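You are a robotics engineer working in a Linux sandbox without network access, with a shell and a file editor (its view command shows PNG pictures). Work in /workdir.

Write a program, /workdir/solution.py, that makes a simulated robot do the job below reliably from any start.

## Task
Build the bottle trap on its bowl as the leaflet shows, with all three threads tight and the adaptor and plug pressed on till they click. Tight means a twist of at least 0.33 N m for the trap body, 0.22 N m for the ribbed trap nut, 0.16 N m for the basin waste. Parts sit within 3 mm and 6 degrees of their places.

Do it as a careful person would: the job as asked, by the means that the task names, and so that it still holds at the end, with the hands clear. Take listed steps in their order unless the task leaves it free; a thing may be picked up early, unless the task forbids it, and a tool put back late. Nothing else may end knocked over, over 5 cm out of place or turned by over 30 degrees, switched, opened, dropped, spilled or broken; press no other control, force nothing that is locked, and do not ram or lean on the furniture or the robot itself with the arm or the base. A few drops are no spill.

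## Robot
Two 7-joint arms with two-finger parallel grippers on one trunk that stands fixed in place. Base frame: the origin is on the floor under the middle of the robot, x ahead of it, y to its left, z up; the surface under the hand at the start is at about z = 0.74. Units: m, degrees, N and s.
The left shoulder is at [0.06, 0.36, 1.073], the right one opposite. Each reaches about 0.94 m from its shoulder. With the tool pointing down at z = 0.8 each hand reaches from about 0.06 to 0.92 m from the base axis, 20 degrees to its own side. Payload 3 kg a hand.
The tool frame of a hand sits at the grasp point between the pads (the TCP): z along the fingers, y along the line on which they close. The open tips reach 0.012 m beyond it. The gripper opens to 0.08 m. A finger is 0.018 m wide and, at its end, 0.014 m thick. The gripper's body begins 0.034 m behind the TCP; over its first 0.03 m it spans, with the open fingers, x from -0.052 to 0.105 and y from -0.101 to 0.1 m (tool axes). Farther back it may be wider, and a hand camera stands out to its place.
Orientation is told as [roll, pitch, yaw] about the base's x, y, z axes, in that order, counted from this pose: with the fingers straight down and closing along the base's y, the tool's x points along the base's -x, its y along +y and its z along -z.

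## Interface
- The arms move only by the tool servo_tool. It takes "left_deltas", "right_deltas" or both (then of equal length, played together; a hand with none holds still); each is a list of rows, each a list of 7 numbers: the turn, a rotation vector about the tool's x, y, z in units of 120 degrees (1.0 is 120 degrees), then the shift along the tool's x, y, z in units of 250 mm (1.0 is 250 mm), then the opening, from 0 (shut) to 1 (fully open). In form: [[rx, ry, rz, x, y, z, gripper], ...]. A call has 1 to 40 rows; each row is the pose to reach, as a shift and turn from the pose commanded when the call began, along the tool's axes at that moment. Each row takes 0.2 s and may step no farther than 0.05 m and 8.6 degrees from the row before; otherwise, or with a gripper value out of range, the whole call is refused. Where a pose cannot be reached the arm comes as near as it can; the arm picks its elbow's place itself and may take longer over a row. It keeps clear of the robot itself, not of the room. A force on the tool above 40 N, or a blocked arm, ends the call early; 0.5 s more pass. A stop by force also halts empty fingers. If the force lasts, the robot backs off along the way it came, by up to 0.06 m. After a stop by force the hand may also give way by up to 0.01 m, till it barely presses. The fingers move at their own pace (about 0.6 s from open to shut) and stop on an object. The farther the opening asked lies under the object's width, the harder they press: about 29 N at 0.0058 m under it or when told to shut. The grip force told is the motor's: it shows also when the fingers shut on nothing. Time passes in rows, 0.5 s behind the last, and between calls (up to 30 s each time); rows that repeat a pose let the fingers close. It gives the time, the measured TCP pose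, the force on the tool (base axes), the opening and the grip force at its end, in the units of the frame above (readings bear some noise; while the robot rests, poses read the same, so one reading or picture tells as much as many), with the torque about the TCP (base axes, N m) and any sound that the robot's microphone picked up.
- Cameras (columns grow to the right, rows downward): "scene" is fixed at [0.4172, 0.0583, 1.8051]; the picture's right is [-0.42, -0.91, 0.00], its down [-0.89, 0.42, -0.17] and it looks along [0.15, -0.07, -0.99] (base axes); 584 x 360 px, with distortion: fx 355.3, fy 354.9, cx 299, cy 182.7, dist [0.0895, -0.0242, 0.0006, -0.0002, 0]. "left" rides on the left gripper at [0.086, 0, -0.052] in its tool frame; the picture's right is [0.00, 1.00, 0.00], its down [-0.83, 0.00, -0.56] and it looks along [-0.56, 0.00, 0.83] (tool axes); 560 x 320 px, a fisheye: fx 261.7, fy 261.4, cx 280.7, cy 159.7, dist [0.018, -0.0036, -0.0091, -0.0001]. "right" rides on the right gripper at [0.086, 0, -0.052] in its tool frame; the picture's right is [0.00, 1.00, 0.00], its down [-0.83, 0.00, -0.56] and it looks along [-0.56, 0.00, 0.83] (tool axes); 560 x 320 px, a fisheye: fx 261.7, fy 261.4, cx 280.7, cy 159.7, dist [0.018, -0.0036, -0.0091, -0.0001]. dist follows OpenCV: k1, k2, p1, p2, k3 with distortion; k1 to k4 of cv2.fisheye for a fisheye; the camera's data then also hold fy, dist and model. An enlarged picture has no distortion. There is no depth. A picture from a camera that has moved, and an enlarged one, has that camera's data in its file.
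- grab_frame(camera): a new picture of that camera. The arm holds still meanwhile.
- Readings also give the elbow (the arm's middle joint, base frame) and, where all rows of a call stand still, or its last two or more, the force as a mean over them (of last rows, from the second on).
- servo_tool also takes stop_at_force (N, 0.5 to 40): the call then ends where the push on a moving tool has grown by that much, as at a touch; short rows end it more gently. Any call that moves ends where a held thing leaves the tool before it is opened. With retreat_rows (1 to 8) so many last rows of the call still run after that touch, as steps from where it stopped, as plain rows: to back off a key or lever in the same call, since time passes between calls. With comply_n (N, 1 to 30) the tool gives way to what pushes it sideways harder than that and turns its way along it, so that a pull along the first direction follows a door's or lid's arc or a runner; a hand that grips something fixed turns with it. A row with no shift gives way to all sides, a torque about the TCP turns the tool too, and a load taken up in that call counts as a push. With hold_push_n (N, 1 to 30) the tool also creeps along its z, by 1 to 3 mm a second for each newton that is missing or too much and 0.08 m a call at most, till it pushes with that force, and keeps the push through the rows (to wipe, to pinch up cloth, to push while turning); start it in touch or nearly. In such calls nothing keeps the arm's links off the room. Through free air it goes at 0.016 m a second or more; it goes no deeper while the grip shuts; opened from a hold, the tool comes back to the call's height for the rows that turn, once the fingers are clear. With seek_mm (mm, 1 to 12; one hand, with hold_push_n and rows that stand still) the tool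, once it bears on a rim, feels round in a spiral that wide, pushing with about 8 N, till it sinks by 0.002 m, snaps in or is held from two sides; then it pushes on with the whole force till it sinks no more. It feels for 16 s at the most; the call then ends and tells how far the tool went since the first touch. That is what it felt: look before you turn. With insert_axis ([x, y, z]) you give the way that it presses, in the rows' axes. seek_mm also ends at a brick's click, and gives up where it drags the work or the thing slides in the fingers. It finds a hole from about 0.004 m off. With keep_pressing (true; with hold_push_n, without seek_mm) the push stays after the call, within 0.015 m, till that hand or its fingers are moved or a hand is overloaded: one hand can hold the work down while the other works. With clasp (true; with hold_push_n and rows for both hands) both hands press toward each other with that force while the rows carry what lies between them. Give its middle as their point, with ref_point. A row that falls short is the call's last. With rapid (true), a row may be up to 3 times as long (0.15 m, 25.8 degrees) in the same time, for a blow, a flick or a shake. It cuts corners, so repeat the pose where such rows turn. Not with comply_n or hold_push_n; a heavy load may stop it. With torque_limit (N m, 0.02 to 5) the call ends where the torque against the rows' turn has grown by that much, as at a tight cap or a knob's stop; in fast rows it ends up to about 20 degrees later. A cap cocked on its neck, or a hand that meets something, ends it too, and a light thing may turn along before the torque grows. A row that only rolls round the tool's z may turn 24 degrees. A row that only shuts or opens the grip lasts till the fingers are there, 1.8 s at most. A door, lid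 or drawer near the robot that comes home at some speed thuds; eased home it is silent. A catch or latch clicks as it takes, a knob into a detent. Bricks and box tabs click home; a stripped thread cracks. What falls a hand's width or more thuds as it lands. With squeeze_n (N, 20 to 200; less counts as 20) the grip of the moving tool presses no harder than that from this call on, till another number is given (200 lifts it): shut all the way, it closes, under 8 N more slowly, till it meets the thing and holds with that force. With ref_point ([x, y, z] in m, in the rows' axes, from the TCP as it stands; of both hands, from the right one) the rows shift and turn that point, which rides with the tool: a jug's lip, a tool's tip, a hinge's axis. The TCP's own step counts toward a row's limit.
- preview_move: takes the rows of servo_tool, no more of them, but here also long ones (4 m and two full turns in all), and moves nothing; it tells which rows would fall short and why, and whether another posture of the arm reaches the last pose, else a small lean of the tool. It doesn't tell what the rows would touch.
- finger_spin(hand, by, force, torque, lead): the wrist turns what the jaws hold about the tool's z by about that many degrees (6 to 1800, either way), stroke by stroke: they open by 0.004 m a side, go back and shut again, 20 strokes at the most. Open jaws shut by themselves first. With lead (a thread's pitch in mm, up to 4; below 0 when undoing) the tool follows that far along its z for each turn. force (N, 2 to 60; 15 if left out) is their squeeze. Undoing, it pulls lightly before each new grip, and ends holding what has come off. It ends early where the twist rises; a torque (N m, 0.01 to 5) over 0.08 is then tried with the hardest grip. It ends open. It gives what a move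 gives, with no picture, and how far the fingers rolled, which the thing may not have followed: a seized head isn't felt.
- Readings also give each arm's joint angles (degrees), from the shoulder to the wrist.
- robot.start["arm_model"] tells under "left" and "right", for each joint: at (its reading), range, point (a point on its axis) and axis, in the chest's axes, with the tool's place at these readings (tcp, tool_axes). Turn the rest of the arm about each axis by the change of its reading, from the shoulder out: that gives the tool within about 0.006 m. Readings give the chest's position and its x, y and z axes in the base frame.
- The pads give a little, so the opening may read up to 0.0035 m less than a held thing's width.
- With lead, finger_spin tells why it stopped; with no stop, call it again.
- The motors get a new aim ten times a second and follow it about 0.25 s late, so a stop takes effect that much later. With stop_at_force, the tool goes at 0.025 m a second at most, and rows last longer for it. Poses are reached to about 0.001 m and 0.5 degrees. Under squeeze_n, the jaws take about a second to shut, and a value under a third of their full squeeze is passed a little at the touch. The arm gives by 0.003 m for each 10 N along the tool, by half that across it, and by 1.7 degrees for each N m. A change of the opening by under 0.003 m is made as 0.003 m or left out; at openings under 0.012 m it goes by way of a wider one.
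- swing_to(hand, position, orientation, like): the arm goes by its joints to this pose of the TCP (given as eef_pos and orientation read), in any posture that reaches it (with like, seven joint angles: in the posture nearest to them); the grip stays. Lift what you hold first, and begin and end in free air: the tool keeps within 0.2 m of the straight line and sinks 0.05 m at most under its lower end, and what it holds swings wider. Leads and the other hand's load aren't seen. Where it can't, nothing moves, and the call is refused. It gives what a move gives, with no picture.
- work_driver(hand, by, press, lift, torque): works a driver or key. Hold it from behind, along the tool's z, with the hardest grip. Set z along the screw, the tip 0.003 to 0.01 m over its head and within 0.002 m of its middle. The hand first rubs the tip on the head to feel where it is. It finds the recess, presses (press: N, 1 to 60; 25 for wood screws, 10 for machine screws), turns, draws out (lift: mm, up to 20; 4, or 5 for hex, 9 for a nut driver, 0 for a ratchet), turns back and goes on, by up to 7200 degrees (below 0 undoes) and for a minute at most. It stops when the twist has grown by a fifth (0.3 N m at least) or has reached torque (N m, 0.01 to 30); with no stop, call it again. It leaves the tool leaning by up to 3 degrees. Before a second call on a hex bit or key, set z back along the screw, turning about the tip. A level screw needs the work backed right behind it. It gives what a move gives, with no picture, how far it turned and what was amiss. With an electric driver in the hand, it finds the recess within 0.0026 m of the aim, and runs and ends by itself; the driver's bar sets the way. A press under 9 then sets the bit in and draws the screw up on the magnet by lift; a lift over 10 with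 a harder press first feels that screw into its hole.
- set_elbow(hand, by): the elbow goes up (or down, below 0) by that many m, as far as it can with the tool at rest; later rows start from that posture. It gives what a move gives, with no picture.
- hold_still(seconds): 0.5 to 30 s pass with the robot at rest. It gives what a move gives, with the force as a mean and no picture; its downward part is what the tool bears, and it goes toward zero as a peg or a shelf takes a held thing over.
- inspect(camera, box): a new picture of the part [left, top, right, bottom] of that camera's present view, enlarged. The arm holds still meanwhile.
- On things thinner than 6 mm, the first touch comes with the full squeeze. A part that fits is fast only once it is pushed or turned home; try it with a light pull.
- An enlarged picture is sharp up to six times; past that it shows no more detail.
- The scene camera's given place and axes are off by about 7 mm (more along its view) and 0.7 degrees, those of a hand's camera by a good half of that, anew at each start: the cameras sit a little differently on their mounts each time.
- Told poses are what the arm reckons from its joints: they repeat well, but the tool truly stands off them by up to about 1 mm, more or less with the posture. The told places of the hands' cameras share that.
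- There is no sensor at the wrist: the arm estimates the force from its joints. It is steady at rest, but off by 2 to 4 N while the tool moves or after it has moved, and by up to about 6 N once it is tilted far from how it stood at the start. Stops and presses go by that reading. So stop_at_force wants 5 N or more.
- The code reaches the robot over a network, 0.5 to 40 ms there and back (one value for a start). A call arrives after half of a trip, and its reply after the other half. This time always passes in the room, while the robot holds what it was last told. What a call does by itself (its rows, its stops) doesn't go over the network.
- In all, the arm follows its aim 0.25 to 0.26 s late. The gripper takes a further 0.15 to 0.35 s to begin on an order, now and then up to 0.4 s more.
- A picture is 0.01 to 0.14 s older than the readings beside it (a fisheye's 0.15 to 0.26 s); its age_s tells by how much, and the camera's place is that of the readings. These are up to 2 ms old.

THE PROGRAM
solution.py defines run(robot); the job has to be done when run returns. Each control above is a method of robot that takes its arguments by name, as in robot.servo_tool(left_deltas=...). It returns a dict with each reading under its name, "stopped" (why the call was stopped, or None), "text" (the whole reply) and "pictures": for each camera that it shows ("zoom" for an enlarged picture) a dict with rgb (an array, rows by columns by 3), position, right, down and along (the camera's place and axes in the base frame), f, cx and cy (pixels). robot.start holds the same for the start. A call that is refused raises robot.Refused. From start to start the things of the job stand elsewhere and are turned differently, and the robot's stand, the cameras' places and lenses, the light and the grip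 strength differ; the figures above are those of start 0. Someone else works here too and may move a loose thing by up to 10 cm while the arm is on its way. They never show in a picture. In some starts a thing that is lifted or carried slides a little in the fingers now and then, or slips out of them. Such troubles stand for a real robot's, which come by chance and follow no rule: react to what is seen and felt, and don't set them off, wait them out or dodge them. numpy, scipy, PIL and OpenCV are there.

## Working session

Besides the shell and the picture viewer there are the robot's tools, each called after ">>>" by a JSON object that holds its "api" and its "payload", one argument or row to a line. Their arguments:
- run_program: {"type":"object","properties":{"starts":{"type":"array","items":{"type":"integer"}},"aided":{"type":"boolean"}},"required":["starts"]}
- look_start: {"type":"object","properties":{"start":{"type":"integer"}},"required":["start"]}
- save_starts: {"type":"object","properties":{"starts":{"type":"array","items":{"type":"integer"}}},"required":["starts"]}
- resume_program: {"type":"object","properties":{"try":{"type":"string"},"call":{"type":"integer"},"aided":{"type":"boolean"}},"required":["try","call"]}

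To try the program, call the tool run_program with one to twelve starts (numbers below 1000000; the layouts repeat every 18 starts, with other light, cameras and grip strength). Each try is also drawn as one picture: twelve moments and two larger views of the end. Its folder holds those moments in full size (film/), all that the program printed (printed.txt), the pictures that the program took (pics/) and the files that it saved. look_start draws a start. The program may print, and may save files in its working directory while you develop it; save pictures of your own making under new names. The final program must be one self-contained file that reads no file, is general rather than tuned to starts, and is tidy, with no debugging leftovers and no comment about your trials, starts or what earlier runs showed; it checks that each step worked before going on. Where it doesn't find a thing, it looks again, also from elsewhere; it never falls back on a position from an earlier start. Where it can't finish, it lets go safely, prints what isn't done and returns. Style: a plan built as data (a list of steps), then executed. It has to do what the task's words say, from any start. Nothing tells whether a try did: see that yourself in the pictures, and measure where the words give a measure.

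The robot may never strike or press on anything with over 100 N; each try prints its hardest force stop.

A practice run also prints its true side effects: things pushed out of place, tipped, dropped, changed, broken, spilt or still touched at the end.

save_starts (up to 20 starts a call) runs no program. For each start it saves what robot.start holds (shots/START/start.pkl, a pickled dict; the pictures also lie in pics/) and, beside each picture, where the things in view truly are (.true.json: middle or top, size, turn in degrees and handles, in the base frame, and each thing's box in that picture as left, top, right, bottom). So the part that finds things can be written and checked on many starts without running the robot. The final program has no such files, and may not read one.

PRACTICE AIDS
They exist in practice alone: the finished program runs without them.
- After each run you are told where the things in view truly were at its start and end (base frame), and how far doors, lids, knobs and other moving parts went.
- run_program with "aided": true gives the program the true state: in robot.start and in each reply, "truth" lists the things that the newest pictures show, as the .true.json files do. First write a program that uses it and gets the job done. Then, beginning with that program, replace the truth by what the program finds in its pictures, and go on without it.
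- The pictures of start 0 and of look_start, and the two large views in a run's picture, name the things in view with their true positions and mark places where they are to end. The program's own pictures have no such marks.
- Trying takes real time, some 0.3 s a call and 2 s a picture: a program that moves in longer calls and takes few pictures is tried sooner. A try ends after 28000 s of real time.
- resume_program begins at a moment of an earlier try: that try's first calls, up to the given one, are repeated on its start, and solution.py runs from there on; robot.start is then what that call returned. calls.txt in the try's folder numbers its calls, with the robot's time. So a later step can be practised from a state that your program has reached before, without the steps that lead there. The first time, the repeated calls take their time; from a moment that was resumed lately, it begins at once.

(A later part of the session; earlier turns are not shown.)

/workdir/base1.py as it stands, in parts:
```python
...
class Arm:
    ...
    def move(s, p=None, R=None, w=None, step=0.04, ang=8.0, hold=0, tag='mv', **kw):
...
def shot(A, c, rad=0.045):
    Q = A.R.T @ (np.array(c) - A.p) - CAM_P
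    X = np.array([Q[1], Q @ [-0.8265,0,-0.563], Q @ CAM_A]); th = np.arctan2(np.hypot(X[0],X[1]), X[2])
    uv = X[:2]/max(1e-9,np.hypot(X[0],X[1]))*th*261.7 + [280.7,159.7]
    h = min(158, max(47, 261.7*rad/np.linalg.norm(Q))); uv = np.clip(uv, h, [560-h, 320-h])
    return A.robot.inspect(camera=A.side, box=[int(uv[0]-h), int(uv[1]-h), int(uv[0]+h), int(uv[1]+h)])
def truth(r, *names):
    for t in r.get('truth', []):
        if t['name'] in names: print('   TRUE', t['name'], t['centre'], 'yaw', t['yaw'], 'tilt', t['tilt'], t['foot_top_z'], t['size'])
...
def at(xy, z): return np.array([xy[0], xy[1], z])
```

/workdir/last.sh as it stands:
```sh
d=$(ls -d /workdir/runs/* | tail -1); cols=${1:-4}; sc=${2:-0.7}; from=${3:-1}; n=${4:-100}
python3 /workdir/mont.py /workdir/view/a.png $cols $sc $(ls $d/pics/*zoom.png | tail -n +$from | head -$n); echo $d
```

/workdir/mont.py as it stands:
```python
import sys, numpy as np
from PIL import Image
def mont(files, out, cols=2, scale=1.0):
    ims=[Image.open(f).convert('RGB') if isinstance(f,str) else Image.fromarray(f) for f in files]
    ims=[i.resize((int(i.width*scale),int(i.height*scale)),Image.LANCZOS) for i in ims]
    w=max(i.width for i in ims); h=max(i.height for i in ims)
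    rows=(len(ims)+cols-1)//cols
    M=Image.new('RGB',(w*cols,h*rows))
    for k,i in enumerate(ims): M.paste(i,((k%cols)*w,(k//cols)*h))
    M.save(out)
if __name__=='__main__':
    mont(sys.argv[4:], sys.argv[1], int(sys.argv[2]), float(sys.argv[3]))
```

>>> {"api": "run_program", "payload": {
  "starts": [0],
  "aided": true
}}

```text
start 0: the program ran to its end; ended at 39 s after 20 calls; force stops 0; side effects: bt cone is still touched; picture: runs/013_start0/film.png
truly, at the start (base frame, m): bowl seal middle [0.573, 0.25, 0.763], turned -90.0 degrees; dip tube middle [0.592, -0.042, 0.776], turned -77.0 degrees; inlet pipe middle [0.672, 0.113, 0.796], turned -77.0 degrees; cone seal middle [0.573, -0.15, 0.763], turned -90.0 degrees; slip ring middle [0.743, 0.15, 0.763], turned -90.0 degrees; trap body middle [0.637, -0.354, 0.778], turned -26.0 degrees; ribbed trap nut middle [0.769, -0.125, 0.762], turned -84.0 degrees; waste adaptor middle [0.654, -0.247, 0.77], turned 133.0 degrees; basin waste middle [0.753, 0.272, 0.776], turned -96.0 degrees; click plug middle [0.551, 0.383, 0.769], turned 106.0 degrees; trap bowl middle [0.683, 0.0, 0.778], turned -90.0 degrees; bottle trap board middle [0.648, 0.0, 0.759], turned -90.0 degrees
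truly, at the end (base frame, m): bowl seal middle [0.573, 0.254, 0.762], turned -90.0 degrees; dip tube middle [0.592, -0.042, 0.776], turned -77.0 degrees; inlet pipe middle [0.672, 0.113, 0.796], turned -77.0 degrees; cone seal middle [0.573, -0.15, 0.793], turned -90.0 degrees; slip ring middle [0.743, 0.15, 0.763], turned -90.0 degrees; trap body middle [0.637, -0.354, 0.778], turned -26.0 degrees; ribbed trap nut middle [0.769, -0.125, 0.762], turned -84.0 degrees; waste adaptor middle [0.654, -0.247, 0.77], turned 133.0 degrees; basin waste middle [0.753, 0.272, 0.776], turned -96.0 degrees; click plug middle [0.551, 0.383, 0.769], turned 106.0 degrees; bottle trap board middle [0.648, 0.0, 0.759], turned -90.0 degrees; trap bowl middle [0.683, 0.0, 0.778], turned -90.0 degrees; bottle trap leaflet middle [0.936, -0.086, 0.873], turned -93.0 degrees
mv l [0.5731 0.2751 0.8697] [0.1, 0.2, 0.1] e[ 0.1  0.3 -0.3] w0.014 g0.1 F[0.  0.  0.3] T[0.07, 0.07, 0.01] t1.9 
mv l [0.5732 0.2748 0.7824] [0.0, 0.1, 0.0] e[0.2 0.  0.4] w0.014 g0.0 F[-0.2  0.2  0.2] T[0.04, -0.09, 0.01] t3.0 
mv l [0.5733 0.2748 0.7767] [0.0, 0.1, 0.0] e[0.3 0.  6.7] w0.014 g0.1 F[-0.7 -0.6  0.8] T[0.15, -0.05, 0.21] t4.7 stopped in row 6 (left hand): TOUCH
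grip l [0.5734 0.2748 0.7767] [0.0, 0.1, 0.0] e[0.4 0.  0. ] w0.0 g22.5 F[-1.1 -0.5  1.5] T[-0.04, -0.27, 0.13] t6.9 
   TRUE bowl seal [0.573, 0.254, 0.762] yaw -90.0 tilt 12 [0.755, 0.77] [0.055, 0.055, 0.004]
mv l [0.5736 0.2747 0.7864] [0.0, 0.1, 0.0] e[ 0.6 -0.1 -0.3] w0.0 g22.9 F[ 0.3  0.2 -1. ] T[0.01, -0.22, -0.18] t8.0 
   TRUE bowl seal [0.573, 0.254, 0.762] yaw -90.0 tilt 12 [0.755, 0.77] [0.055, 0.055, 0.004]
mv l [0.5728 0.2745 0.8066] [0.0, 0.1, 0.1] e[-0.2 -0.3 -0.1] w0.0 g23.2 F[-0.9 -0.4  0.1] T[0.07, 0.07, -0.07] t8.9 
   TRUE bowl seal [0.573, 0.254, 0.762] yaw -90.0 tilt 12 [0.755, 0.77] [0.055, 0.055, 0.004]
   TRUE bowl seal [0.573, 0.254, 0.762] yaw -90.0 tilt 12 [0.755, 0.77] [0.055, 0.055, 0.004]
mv r [ 0.5727 -0.1659  0.87  ] [-0.1, 0.3, 0.0] e[-0.3  0.7  0. ] w0.0145 g0.0 F[ 2.7 -0.1 -0.8] T[0.02, 0.11, -0.18] t20.8 
mv r [ 0.5733 -0.1664  0.7816] [-0.1, 0.2, 0.0] e[ 0.3  0.2 -0.4] w0.0145 g0.1 F[ 1.5  0.  -0.6] T[0.04, 0.02, 0.13] t22.0 
mv r [ 0.5729 -0.1665  0.7761] [-0.1, 0.2, 0.0] e[-0.1  0.1  6.1] w0.0145 g0.0 F[ 2.8 -0.3  1.3] T[0.13, 0.17, 0.0] t23.7 stopped in row 6 (right hand): TOUCH
grip r [ 0.5728 -0.1665  0.7761] [-0.1, 0.1, 0.0] e[-0.2  0.1  0. ] w0.0046 g18.5 F[ 2.1 -0.4 -0.1] T[0.13, 0.18, 0.05] t26.3 
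   TRUE cone seal [0.573, -0.15, 0.764] yaw -90.0 tilt 0 [0.761, 0.766] [0.039, 0.039, 0.005]
mv r [ 0.573  -0.1663  0.786 ] [-0.1, 0.1, 0.0] e[ 0.   0.3 -0.1] w0.0046 g18.1 F[ 2.4  1.6 -0.9] T[-0.15, 0.21, -0.02] t27.5 
   TRUE cone seal [0.573, -0.15, 0.774] yaw -90.0 tilt 0 [0.771, 0.776] [0.039, 0.039, 0.005]
mv r [ 0.5727 -0.1665  0.8061] [-0.1, 0.1, 0.0] e[-0.3  0.1  0. ] w0.0046 g17.8 F[ 3.1 -0.6 -1.1] T[0.07, 0.24, -0.02] t28.2 
   TRUE cone seal [0.573, -0.15, 0.793] yaw -90.0 tilt 0 [0.791, 0.796] [0.039, 0.039, 0.005]
   TRUE cone seal [0.573, -0.15, 0.793] yaw -90.0 tilt 0 [0.791, 0.796] [0.039, 0.039, 0.005]
```

```bash
cd /workdir; bash last.sh 3 0.7
```

```text
/workdir/runs/013_start0
```

View /workdir/view/a.png

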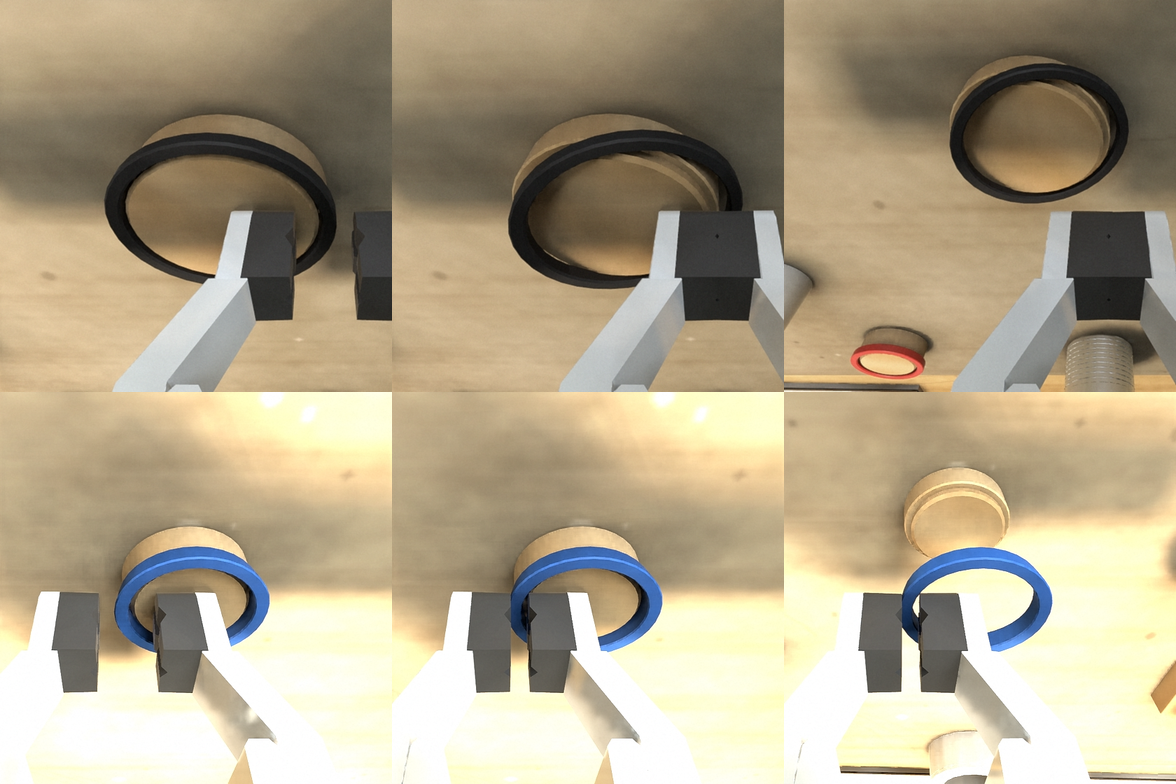

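```bash
cd /workdir; ls; cat base1.py; cat solution.py | tail -60
```

```text
base0.py
base1.py
dev
last.sh
m1.py
mont.py
pics
runs
shots
solution.py
start0
view
import time, pickle
import numpy as np
from scipy.spatial.transform import Rotation as Rot
np.set_printoptions(suppress=True, linewidth=200)
R0 = np.diag([-1.0, 1.0, -1.0])
def rpy(o): return Rot.from_euler('xyz', o, degrees=True).as_matrix() @ R0
def to_rpy(R): return Rot.from_matrix(R @ R0).as_euler('xyz', degrees=True)
def extra(r):
    t = ' | '.join(l for l in r['text'].split('\n') if not l.startswith(('left_','right_','clock','chest','left joints','right joints')))
    return t.replace("the force on the tool changed by as much as was asked; the commanded pose now lies on the row's line, as far along as the tool got", 'TOUCH')
class Arm:
    def __init__(s, robot, side):
        s.robot, s.side = robot, side
        s.take(robot.start); s.sync(); s.grip = min(1.0, s.width/0.08)
        if robot.start[side+'_gripper_force'] > 3: s.grip = 0
    def take(s, r):
        s.r = r
        s.p = np.array(r[s.side+'_eef_pos']); s.R = rpy(r[s.side+'_orientation']); s.width = r[s.side+'_width']
        s.F = np.array(r[s.side+'_contact_force']); s.q = np.array(r[s.side+'_joint angles'])
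    def sync(s): s.cp, s.cR = s.p.copy(), s.R.copy()
    def log(s, tag, r, p=None):
        s.take(r)
        print(f"{tag} {s.side[0]} {np.round(s.p,4)} {r[s.side+'_orientation']}" + (f" e{np.round((s.p-p)*1000,1)}" if p is not None else '') + f" w{s.width} g{r[s.side+'_gripper_force']} F{s.F} T{r[s.side+'_torque']} t{r['clock']} {extra(r)}")
    def rows(s, p, R, grip, step=0.04, ang=8.0, hold=0):
        d = s.cR.T @ (np.array(p) - s.cp); w = Rot.from_matrix(s.cR.T @ R).as_rotvec(degrees=True)
        n = max(1, int(np.ceil(max(np.linalg.norm(d)/step, np.linalg.norm(w)/ang))))
        rows = [[*(w*k/n/120), *(d*k/n/0.25), grip] for k in range(1, n+1)]
        return [[float(x) for x in r] for r in rows + [rows[-1]]*hold]
    def move(s, p=None, R=None, w=None, step=0.04, ang=8.0, hold=0, tag='mv', **kw):
        p = s.cp if p is None else np.array(p, float); R = s.cR if R is None else R
        if w is not None: s.grip = w/0.08
        rows = s.rows(p, R, s.grip, step, ang, hold)
        if len(rows) > 40:
            a = Rot.from_matrix(s.cR.T @ R).as_rotvec()
            s.move((s.cp+p)/2, s.cR @ Rot.from_rotvec(a/2).as_matrix(), None, step, ang, **kw)
            return s.move(p, R, None, step, ang, hold, **kw)
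        r = s.robot.servo_tool(**{s.side+'_deltas': rows}, **kw)
        s.log(tag, r, p)
        if "on the row's line" in r['text']:
            d = p - s.cp; s.cp = s.cp + d * ((s.p - s.cp) @ d) / (d @ d)
        elif 'now the measured' in r['text'] or r['stopped'] or kw.get('hold_push_n') or kw.get('comply_n'): s.sync()
        else: s.cp, s.cR = p.copy(), R.copy()
        return r
    def spin(s, **kw):
        r = s.robot.finger_spin(hand=s.side, **kw); s.log('spin', r); s.grip = min(1, s.width/0.08); s.sync(); return r
CAM_P = np.array([0.086, 0, -0.052]); CAM_A = np.array([-0.5630, 0, 0.8265])
def view_pose(target, dist, R):
    return np.array(target) - R @ (CAM_P + CAM_A*dist)
def shot(A, c, rad=0.045):
    Q = A.R.T @ (np.array(c) - A.p) - CAM_P
    X = np.array([Q[1], Q @ [-0.8265,0,-0.563], Q @ CAM_A]); th = np.arctan2(np.hypot(X[0],X[1]), X[2])
    uv = X[:2]/max(1e-9,np.hypot(X[0],X[1]))*th*261.7 + [280.7,159.7]
    h = min(158, max(47, 261.7*rad/np.linalg.norm(Q))); uv = np.clip(uv, h, [560-h, 320-h])
    return A.robot.inspect(camera=A.side, box=[int(uv[0]-h), int(uv[1]-h), int(uv[0]+h), int(uv[1]+h)])
def truth(r, *names):
    for t in r.get('truth', []):
        if t['name'] in names: print('   TRUE', t['name'], t['centre'], 'yaw', t['yaw'], 'tilt', t['tilt'], t['foot_top_z'], t['size'])
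D = rpy([0,0,0])
BOWL = np.array([0.683, 0, 0])
def at(xy, z): return np.array([xy[0], xy[1], z])
        if robot.start[side+'_gripper_force'] > 3: s.grip = 0
    def take(s, r):
        s.r = r
        s.p = np.array(r[s.side+'_eef_pos']); s.R = rpy(r[s.side+'_orientation']); s.width = r[s.side+'_width']
        s.F = np.array(r[s.side+'_contact_force']); s.q = np.array(r[s.side+'_joint angles'])
    def sync(s): s.cp, s.cR = s.p.copy(), s.R.copy()
    def log(s, tag, r, p=None):
        s.take(r)
        print(f"{tag} {s.side[0]} {np.round(s.p,4)} {r[s.side+'_orientation']}" + (f" e{np.round((s.p-p)*1000,1)}" if p is not None else '') + f" w{s.width} g{r[s.side+'_gripper_force']} F{s.F} T{r[s.side+'_torque']} t{r['clock']} {extra(r)}")
    def rows(s, p, R, grip, step=0.04, ang=8.0, hold=0):
        d = s.cR.T @ (np.array(p) - s.cp); w = Rot.from_matrix(s.cR.T @ R).as_rotvec(degrees=True)
        n = max(1, int(np.ceil(max(np.linalg.norm(d)/step, np.linalg.norm(w)/ang))))
        rows = [[*(w*k/n/120), *(d*k/n/0.25), grip] for k in range(1, n+1)]
        return [[float(x) for x in r] for r in rows + [rows[-1]]*hold]
    def move(s, p=None, R=None, w=None, step=0.04, ang=8.0, hold=0, tag='mv', **kw):
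        p = s.cp if p is None else np.array(p, float); R = s.cR if R is None else R
        if w is not None: s.grip = w/0.08
        rows = s.rows(p, R, s.grip, step, ang, hold)
        if len(rows) > 40:
            a = Rot.from_matrix(s.cR.T @ R).as_rotvec()
            s.move((s.cp+p)/2, s.cR @ Rot.from_rotvec(a/2).as_matrix(), None, step, ang, **kw)
            return s.move(p, R, None, step, ang, hold, **kw)
        r = s.robot.servo_tool(**{s.side+'_deltas': rows}, **kw)
        s.log(tag, r, p)
        if "on the row's line" in r['text']:
            d = p - s.cp; s.cp = s.cp + d * ((s.p - s.cp) @ d) / (d @ d)
        elif 'now the measured' in r['text'] or r['stopped'] or kw.get('hold_push_n') or kw.get('comply_n'): s.sync()
        else: s.cp, s.cR = p.copy(), R.copy()
        return r
    def spin(s, **kw):
        r = s.robot.finger_spin(hand=s.side, **kw); s.log('spin', r); s.grip = min(1, s.width/0.08); s.sync(); return r
CAM_P = np.array([0.086, 0, -0.052]); CAM_A = np.array([-0.5630, 0, 0.8265])
def view_pose(target, dist, R):
    return np.array(target) - R @ (CAM_P + CAM_A*dist)
def shot(A, c, rad=0.045):
    Q = A.R.T @ (np.array(c) - A.p) - CAM_P
    X = np.array([Q[1], Q @ [-0.8265,0,-0.563], Q @ CAM_A]); th = np.arctan2(np.hypot(X[0],X[1]), X[2])
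    uv = X[:2]/max(1e-9,np.hypot(X[0],X[1]))*th*261.7 + [280.7,159.7]
    h = min(158, max(47, 261.7*rad/np.linalg.norm(Q))); uv = np.clip(uv, h, [560-h, 320-h])
    return A.robot.inspect(camera=A.side, box=[int(uv[0]-h), int(uv[1]-h), int(uv[0]+h), int(uv[1]+h)])
def truth(r, *names):
    for t in r.get('truth', []):
        if t['name'] in names: print('   TRUE', t['name'], t['centre'], 'yaw', t['yaw'], 'tilt', t['tilt'], t['foot_top_z'], t['size'])
D = rpy([0,0,0])
BOWL = np.array([0.683, 0, 0])
def at(xy, z): return np.array([xy[0], xy[1], z])
def run(robot):
    L = Arm(robot, 'left'); R = Arm(robot, 'right')
    for A,s,n,rm,sg in ((L,[0.573,0.25],'bowl seal',.0248,1),(R,[0.573,-0.15],'cone seal',.0166,-1)):
        g = np.array(s)+[0,sg*rm]
        A.move(at(g,.87), D, w=.014)
        A.move(at(g,.782), D)
        A.move(at(g,.770), D, step=.002, stop_at_force=5)
        shot(A, at(s,.763))
        A.move(w=0, hold=2, tag='grip', squeeze_n=20)
        truth(shot(A, at(s,.763)), n)
        truth(A.move(A.cp+[0,0,.01], step=.005), n)
        truth(A.move(A.cp+[0,0,.02]), n)
        truth(robot.hold_still(seconds=10), n)
        shot(A, at(s,A.p[2]-.012))
```

```bash
cd /workdir; cat dev/geo0.py; cat last.sh; cat mont.py; ls view dev runs
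```

```text
import numpy as np, cv2, pickle, sys
from scipy.ndimage import map_coordinates
from scipy.spatial.transform import Rotation as Rot
from scipy.optimize import least_squares
sys.path.insert(0,'/workdir')
from mont import mont
class Lathe:
    def __init__(s, prof, origin=(0,0,0), R=np.eye(3)):
        s.prof=np.array(prof,float)/1000; s.o=np.array(origin,float)/1000; s.R=R
        s.res=1e-4
        g=np.zeros((1000,400),np.uint8)
        cv2.fillPoly(g,[np.round((s.prof/s.res+[0,20])*16).astype(np.int32)],1,shift=4)
        g=np.hstack([g[:,::-1],g]); s.grid=(cv2.distanceTransform(g,cv2.DIST_L2,3)[:,400:]>2.5)
    def inside(s,P):
        Q=(P-s.o)@s.R
        r=np.minimum((np.hypot(Q[...,0],Q[...,1])/s.res).astype(int),399); z=np.clip((Q[...,2]/s.res+20).astype(int),0,999)
        return s.grid[z,r]
    def edges(s,eye,n=72):
        e=(eye-s.o)@s.R; P=[];T=[];I=[]
        a=np.arange(n)*2*np.pi/n
        for k,(r,z) in enumerate(s.prof):
            if r>0:
                P.append(np.c_[r*np.cos(a),r*np.sin(a),np.full(n,z)]);T.append(np.c_[-np.sin(a),np.cos(a),0*a]); I+= [(k,k,0,x) for x in a]
            k2=(k+1)%len(s.prof); r2,z2=s.prof[k2]
            if z2-z>0.002 and r>0:
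                c=(r+(e[2]-z)*(r2-r)/(z2-z))/np.hypot(e[0],e[1])
                if abs(c)<1:
                    for sg in (-1,1):
                        b=np.arctan2(e[1],e[0])+sg*np.arccos(c); m=int((z2-z)/0.002); t=(np.arange(m)+.5)/m
                        A=np.array([r*np.cos(b),r*np.sin(b),z]);B=np.array([r2*np.cos(b),r2*np.sin(b),z2])
                        P.append(A+t[:,None]*(B-A));T.append(np.tile((B-A)/np.linalg.norm(B-A),(m,1))); I+=[(k,k2,x,b) for x in t]
        return np.vstack(P)@s.R.T+s.o,np.vstack(T)@s.R.T,np.array(I)
def visible(solids,eye):
    out=[]
    for j,so in enumerate(solids):
        P,T,I=so.edges(eye); d=eye-P; d/=np.linalg.norm(d,axis=1)[:,None]
        Q=P[:,None]+d[:,None]*np.arange(0,0.1,0.0005)[None,:,None]
        hid=np.zeros(len(P),bool)
        for o in solids: hid|=o.inside(Q).any(1)
        out.append((P[~hid],T[~hid],np.c_[I[~hid],np.full((~hid).sum(),j)]))
    return [np.vstack(x) for x in zip(*out)]
def proj(pic,P,dx=np.zeros(6)):
    R=np.c_[pic['right'],pic['down'],pic['along']]
    pos=pic['position']+R@dx[:3]; R=R@Rot.from_rotvec(dx[3:]).as_matrix()
    Q=(P-pos)@R
    return Q[:,:2]/Q[:,2:]*pic['f']+[pic['cx'],pic['cy']]
def eye(pic,dx): return pic['position']+np.c_[pic['right'],pic['down'],pic['along']]@dx[:3]
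def match(pic,uv,nr,span):
    img=cv2.GaussianBlur(pic['rgb'].astype(np.float32),(0,0),1.0)
    t=np.arange(-span-1,span+1.01,0.5)
    X=uv[:,None]+nr[:,None]*t[None,:,None]
    v=cv2.remap(img,X[...,0].astype(np.float32),X[...,1].astype(np.float32),cv2.INTER_LINEAR,borderMode=cv2.BORDER_REPLICATE)
    g=np.linalg.norm(v[:,2:]-v[:,:-2],axis=2); t=t[1:-1]
    pk=(g[:,1:-1]>=g[:,:-2])&(g[:,1:-1]>=g[:,2:])
    sc=np.minimum(g[:,1:-1],25)*pk*np.exp(-0.5*(t[1:-1]/span*1.5)**2)
    k=sc.argmax(1)+1; i=np.arange(len(k))
    a,b,c=g[i,k-1],g[i,k],g[i,k+1]
    off=t[k]+0.25*(a-c)/np.minimum(a-2*b+c,-1e-6)
    return off, np.clip((b-3)/12,0,1)*(sc.max(1)>0)
def draw(pic,uv,s=1.5):
    im=cv2.resize(pic['rgb'],None,fx=s,fy=s,interpolation=cv2.INTER_CUBIC)
    for u in uv: cv2.circle(im,tuple(np.round(((u+.5)*s-.5)*8).astype(int)),9,(255,0,255),-1,cv2.LINE_AA,3)
    return im
PROF=dict(
 bowl=[(0,14),(26.5,14),(26.5,38),(24,38),(24,52),(21.6,52),(21.6,16),(0,16)],
 dip=[(11,0),(13.5,0),(13.5,33),(23,33),(23,35.5),(15.5,35.5),(15.5,48),(12.5,48),(12.5,35),(11,35)],
 cone=[(16,0),(18,0),(19.5,5),(16,5)],
 slip=[(16,0),(19.5,0),(19.5,4),(16,4)],
 seal=[(24,0),(27.5,0),(27.5,4),(24,4)],
 nut=[(20,0),(24,0),(24,20),(16,20),(16,17),(20,17)],
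 adaptor=[(14,0),(21,0),(21,20),(24,20),(24,36),(20.5,36),(20.5,20),(14,20)],
 pipe=[(13,0),(15,0),(15,88),(13,88)],
 waste=[(17,0),(20,0),(20,46),(28.5,46),(28.5,48),(18.5,48),(17,44)],
 plug=[(0,0),(6,0),(6,24),(26,24),(26,31),(23.5,34),(0,34)])
FOOT=dict(bowl=[.683,0,.752],dip=[.592,-.042,.752],cone=[.573,-.15,.761],nut=[.769,-.125,.752],adaptor=[.654,-.247,.752],seal=[.573,.25,.761],pipe=[.672,.113,.752],slip=[.743,.15,.761],waste=[.753,.272,.752],plug=[.551,.383,.752])
if __name__=='__main__':
    pics=[p for p in pickle.load(open('/workdir/runs/004_start0/pics.pkl','rb')) if p[0]!='body']
    cal={'left':np.zeros(6),'right':np.zeros(6)}; prof={k:np.array(v,float) for k,v in PROF.items()}; foot={k:np.array(v) for k,v in FOOT.items()}
    # coarse: image shift search -> camera
    for side in cal:
        obs=[]
        for n,sd,pic,_,_ in pics:
            if sd!=side: continue
            P,T,I=visible([Lathe(prof[n])],eye(pic,cal[side])-foot[n]); P=P+foot[n]
            uv=proj(pic,P); t=proj(pic,P+T*1e-4)-uv; t/=np.linalg.norm(t,axis=1)[:,None]; nr=t[:,::-1]*[1,-1]
            img=cv2.GaussianBlur(pic['rgb'].astype(np.float32),(0,0),2.5); gx=cv2.Sobel(img,-1,1,0)/8; gy=cv2.Sobel(img,-1,0,1)/8
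            best=(0,)
            for du in range(-46,47,2):
                for dv in range(-46,47,2):
                    q=np.clip(np.round(uv+[du,dv]).astype(int),0,559)
                    g=np.linalg.norm(gx[q[:,1],q[:,0]]*nr[:,:1]+gy[q[:,1],q[:,0]]*nr[:,1:],axis=1); s=np.minimum(g,12).mean()
                    if s>best[0]: best=(s,du,dv)
            print(n,best); obs.append((pic,P.mean(0)[None],proj(pic,P.mean(0)[None])+best[1:]))
        cal[side]=least_squares(lambda x: np.r_[np.concatenate([(proj(a,b,x)-c).ravel() for a,b,c in obs])/3,x/([.004]*3+[.007]*3)],np.zeros(6),loss='soft_l1').x
    for span in (9,7,5,4,3,3):
        obs=[]
        for n,sd,pic,_,_ in pics:
            P,T,I=visible([Lathe(prof[n])],eye(pic,cal[sd])-foot[n]); P=P+foot[n]
            uv=proj(pic,P,cal[sd]); t=proj(pic,P+T*1e-4,cal[sd])-uv; t/=np.linalg.norm(t,axis=1)[:,None]; nr=t[:,::-1]*[1,-1]
            off,w=match(pic,uv,nr,span); obs.append((n,sd,pic,I,uv+nr*off[:,None],nr,w))
        names=list(prof); 
        def unpack(x):
            c={'left':x[:6]/1000,'right':x[6:12]/1000}; k=12; pr={};ft={}
            for n in names:
                m=prof[n].size; pr[n]=x[k:k+m].reshape(-1,2); k+=m; ft[n]=x[k:k+3]/1000; k+=3
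            return c,pr,ft,x[k:].reshape(-1,3)/1000
        x0=np.concatenate([cal['left']*1000,cal['right']*1000]+[np.r_[prof[n].ravel(),foot[n]*1000] for n in names]+[np.zeros(3*len(obs))])
        def res(x):
            c,pr,ft,sh=unpack(x); out=[]
            for j,(n,sd,pic,I,q,nr,w) in enumerate(obs):
                rz=(pr[n][I[:,0].astype(int)]*(1-I[:,2:3])+pr[n][I[:,1].astype(int)]*I[:,2:3])/1000
                P=np.c_[rz[:,0]*np.cos(I[:,3]),rz[:,0]*np.sin(I[:,3]),rz[:,1]]+ft[n]+sh[j]
                out.append(((proj(pic,P,c[sd])-q)*nr).sum(1)*w)
            for n in names:
                p0=np.array(PROF[n],float); out.append((pr[n]-p0).ravel()*0.3); out.append((ft[n]-FOOT[n])*1000*[2,2,10])
                for k in range(len(p0)):
                    for a in (0,1):
                        if p0[k,a]==p0[k-1,a]: out.append([(pr[n][k,a]-pr[n][k-1,a])*5])
            out.append(sh.ravel()*1000*4)
            return np.concatenate(out)
        x=least_squares(res,x0,loss='soft_l1',f_scale=0.7,max_nfev=12).x
        cal,prof,foot,sh=unpack(x)
    print(cal); print(np.round(sh*1000,1).T)
    for n in names: print(n,np.round(foot[n],4),[tuple(v) for v in np.round(prof[n],1).tolist()])
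    pickle.dump((cal,prof,foot),open('/workdir/dev/geo0.pkl','wb'))
    ims=[]
    for j,(n,sd,pic,_,_) in enumerate(pics):
        P,T,I=visible([Lathe(prof[n])],eye(pic,cal[sd])-foot[n]); ims.append(draw(pic,proj(pic,P+foot[n]+sh[j],cal[sd]),1)[30:530,60:500])
    mont(ims[:10],'/workdir/view/a.png',5,.9); mont(ims[10:],'/workdir/view/b.png',5,.9)
d=$(ls -d /workdir/runs/* | tail -1); cols=${1:-4}; sc=${2:-0.7}; from=${3:-1}; n=${4:-100}
python3 /workdir/mont.py /workdir/view/a.png $cols $sc $(ls $d/pics/*zoom.png | tail -n +$from | head -$n); echo $d
import sys, numpy as np
from PIL import Image
def mont(files, out, cols=2, scale=1.0):
    ims=[Image.open(f).convert('RGB') if isinstance(f,str) else Image.fromarray(f) for f in files]
    ims=[i.resize((int(i.width*scale),int(i.height*scale)),Image.LANCZOS) for i in ims]
    w=max(i.width for i in ims); h=max(i.height for i in ims)
    rows=(len(ims)+cols-1)//cols
    M=Image.new('RGB',(w*cols,h*rows))
    for k,i in enumerate(ims): M.paste(i,((k%cols)*w,(k//cols)*h))
    M.save(out)
if __name__=='__main__':
    mont(sys.argv[4:], sys.argv[1], int(sys.argv[2]), float(sys.argv[3]))
dev:
geo0.pkl
geo0.py
geo1.pkl
geo1.py
geo2.py

runs:
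002_start1
003_start0
004_start0
005_start0
006_start0
007_start0
008_start0
009_start0
010_start18
011_start36
012_start54
013_start0

view:
a.png
b.png
c.png
```

View /workdir/start0/pics/000_scene.png

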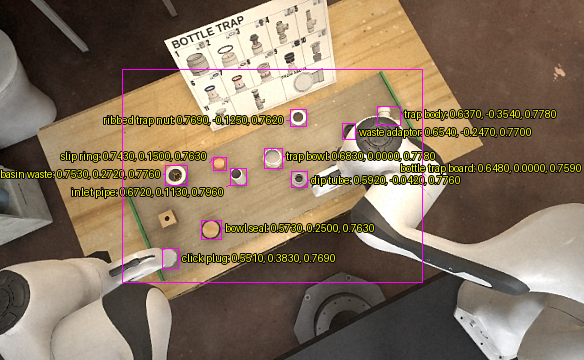

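```bash
cd /workdir; cat runs/013_start0/printed.txt | cut -c1-260; ./last.sh 3 0.9
```

```text
mv l [0.5731 0.2751 0.8697] [0.1, 0.2, 0.1] e[ 0.1  0.3 -0.3] w0.014 g0.1 F[0.  0.  0.3] T[0.07, 0.07, 0.01] t1.9 
mv l [0.5732 0.2748 0.7824] [0.0, 0.1, 0.0] e[0.2 0.  0.4] w0.014 g0.0 F[-0.2  0.2  0.2] T[0.04, -0.09, 0.01] t3.0 
mv l [0.5733 0.2748 0.7767] [0.0, 0.1, 0.0] e[0.3 0.  6.7] w0.014 g0.1 F[-0.7 -0.6  0.8] T[0.15, -0.05, 0.21] t4.7 stopped in row 6 (left hand): TOUCH
grip l [0.5734 0.2748 0.7767] [0.0, 0.1, 0.0] e[0.4 0.  0. ] w0.0 g22.5 F[-1.1 -0.5  1.5] T[-0.04, -0.27, 0.13] t6.9 
   TRUE bowl seal [0.573, 0.254, 0.762] yaw -90.0 tilt 12 [0.755, 0.77] [0.055, 0.055, 0.004]
mv l [0.5736 0.2747 0.7864] [0.0, 0.1, 0.0] e[ 0.6 -0.1 -0.3] w0.0 g22.9 F[ 0.3  0.2 -1. ] T[0.01, -0.22, -0.18] t8.0 
   TRUE bowl seal [0.573, 0.254, 0.762] yaw -90.0 tilt 12 [0.755, 0.77] [0.055, 0.055, 0.004]
mv l [0.5728 0.2745 0.8066] [0.0, 0.1, 0.1] e[-0.2 -0.3 -0.1] w0.0 g23.2 F[-0.9 -0.4  0.1] T[0.07, 0.07, -0.07] t8.9 
   TRUE bowl seal [0.573, 0.254, 0.762] yaw -90.0 tilt 12 [0.755, 0.77] [0.055, 0.055, 0.004]
   TRUE bowl seal [0.573, 0.254, 0.762] yaw -90.0 tilt 12 [0.755, 0.77] [0.055, 0.055, 0.004]
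mv r [ 0.5727 -0.1659  0.87  ] [-0.1, 0.3, 0.0] e[-0.3  0.7  0. ] w0.0145 g0.0 F[ 2.7 -0.1 -0.8] T[0.02, 0.11, -0.18] t20.8 
mv r [ 0.5733 -0.1664  0.7816] [-0.1, 0.2, 0.0] e[ 0.3  0.2 -0.4] w0.0145 g0.1 F[ 1.5  0.  -0.6] T[0.04, 0.02, 0.13] t22.0 
mv r [ 0.5729 -0.1665  0.7761] [-0.1, 0.2, 0.0] e[-0.1  0.1  6.1] w0.0145 g0.0 F[ 2.8 -0.3  1.3] T[0.13, 0.17, 0.0] t23.7 stopped in row 6 (right hand): TOUCH
grip r [ 0.5728 -0.1665  0.7761] [-0.1, 0.1, 0.0] e[-0.2  0.1  0. ] w0.0046 g18.5 F[ 2.1 -0.4 -0.1] T[0.13, 0.18, 0.05] t26.3 
   TRUE cone seal [0.573, -0.15, 0.764] yaw -90.0 tilt 0 [0.761, 0.766] [0.039, 0.039, 0.005]
mv r [ 0.573  -0.1663  0.786 ] [-0.1, 0.1, 0.0] e[ 0.   0.3 -0.1] w0.0046 g18.1 F[ 2.4  1.6 -0.9] T[-0.15, 0.21, -0.02] t27.5 
   TRUE cone seal [0.573, -0.15, 0.774] yaw -90.0 tilt 0 [0.771, 0.776] [0.039, 0.039, 0.005]
mv r [ 0.5727 -0.1665  0.8061] [-0.1, 0.1, 0.0] e[-0.3  0.1  0. ] w0.0046 g17.8 F[ 3.1 -0.6 -1.1] T[0.07, 0.24, -0.02] t28.2 
   TRUE cone seal [0.573, -0.15, 0.793] yaw -90.0 tilt 0 [0.791, 0.796] [0.039, 0.039, 0.005]
   TRUE cone seal [0.573, -0.15, 0.793] yaw -90.0 tilt 0 [0.791, 0.796] [0.039, 0.039, 0.005]bash: ./last.sh: Permission denied
```

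View /workdir/view/a.png

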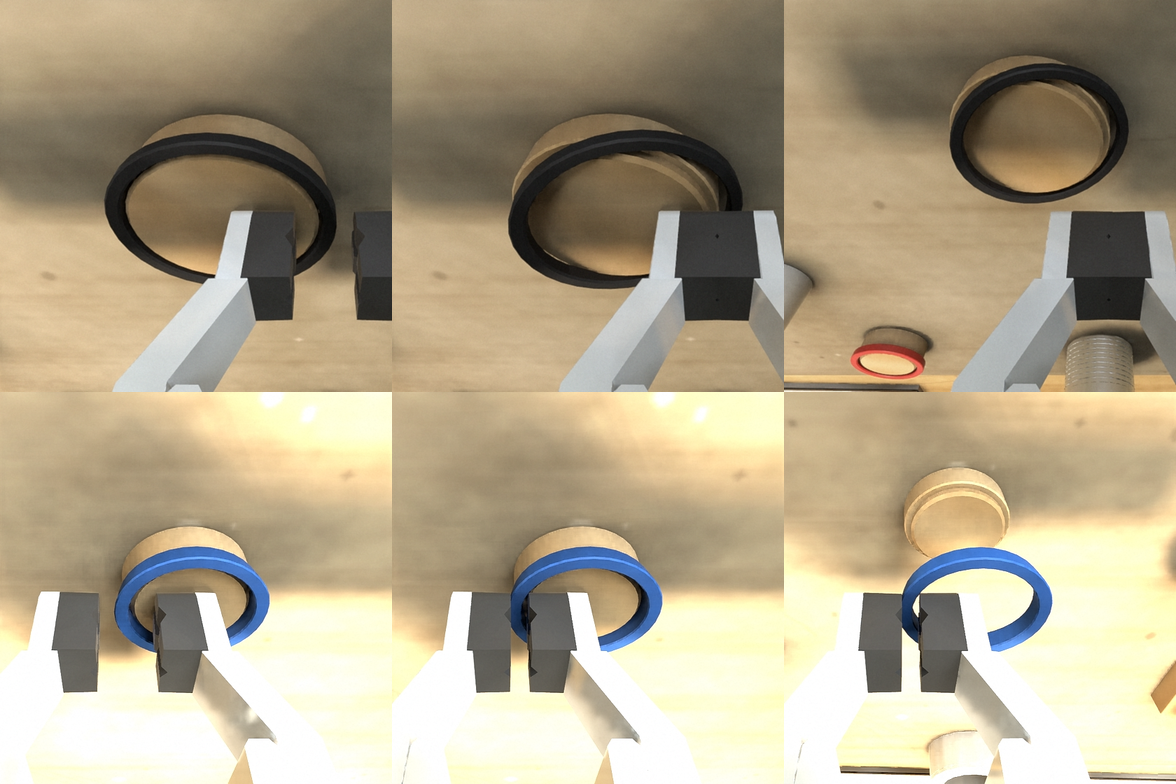

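```bash
cd /workdir; chmod +x last.sh; cat >> base1.py <<'EOF'
def variant():
    k = int(open('/workdir/dev/counter').read()); open('/workdir/dev/counter','w').write(str(k+1)); print('VARIANT', k); return k
def find(r, name):
    for t in r.get('truth', []):
        if t['name'] == name: return t
def Rx(a): return Rot.from_euler('x', a, degrees=True).as_matrix()
def Ry(a): return Rot.from_euler('y', a, degrees=True).as_matrix()
def Rz(a): return Rot.from_euler('z', a, degrees=True).as_matrix()
EOF
echo 0 > dev/counter
cat base1.py - > solution.py <<'EOF'
def run(robot):
    L = Arm(robot, 'left'); A = L; n = 'bowl seal'
    roll, pitch, press, rm = [(0,0,.003,.0248),(15,0,.0015,.0253),(25,0,.001,.0255),(20,25,.001,.0262)][variant()%4]
    s = np.array([0.573,0.25])
    R = Rx(-roll) @ Ry(pitch) @ D
    print(R[:,2], R[:,1])
    tip = at(s+[0,rm], .7645 - .003*np.sin(np.radians(roll)))
    off = R @ [0.009*np.sign(pitch)*(-1 if (R@[1,0,0])[2] > 0 else 1), 0, .012]
    p = tip - off
    A.move(p+[0,0,.08], R, w=.012)
    A.move(p+[0,0,.005], R)
    A.move(p-[0,0,.006], R, step=.001, stop_at_force=5)
    print('touch vs plan', np.round((A.p-p)*1000,1))
    A.move(A.cp-[0,0,press], R, hold=2)
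    shot(A, at(s,.763))
    A.move(w=0, hold=2, tag='grip', squeeze_n=20)
    truth(shot(A, at(s,.763)), n)
    truth(A.move(A.cp+[0,0,.015], step=.003), n)
    truth(A.move(A.cp+[0,0,.02]), n)
    truth(robot.hold_still(seconds=10), n)
    shot(A, at(s,A.p[2]-.012))
EOF
```

```text
(no output)
```

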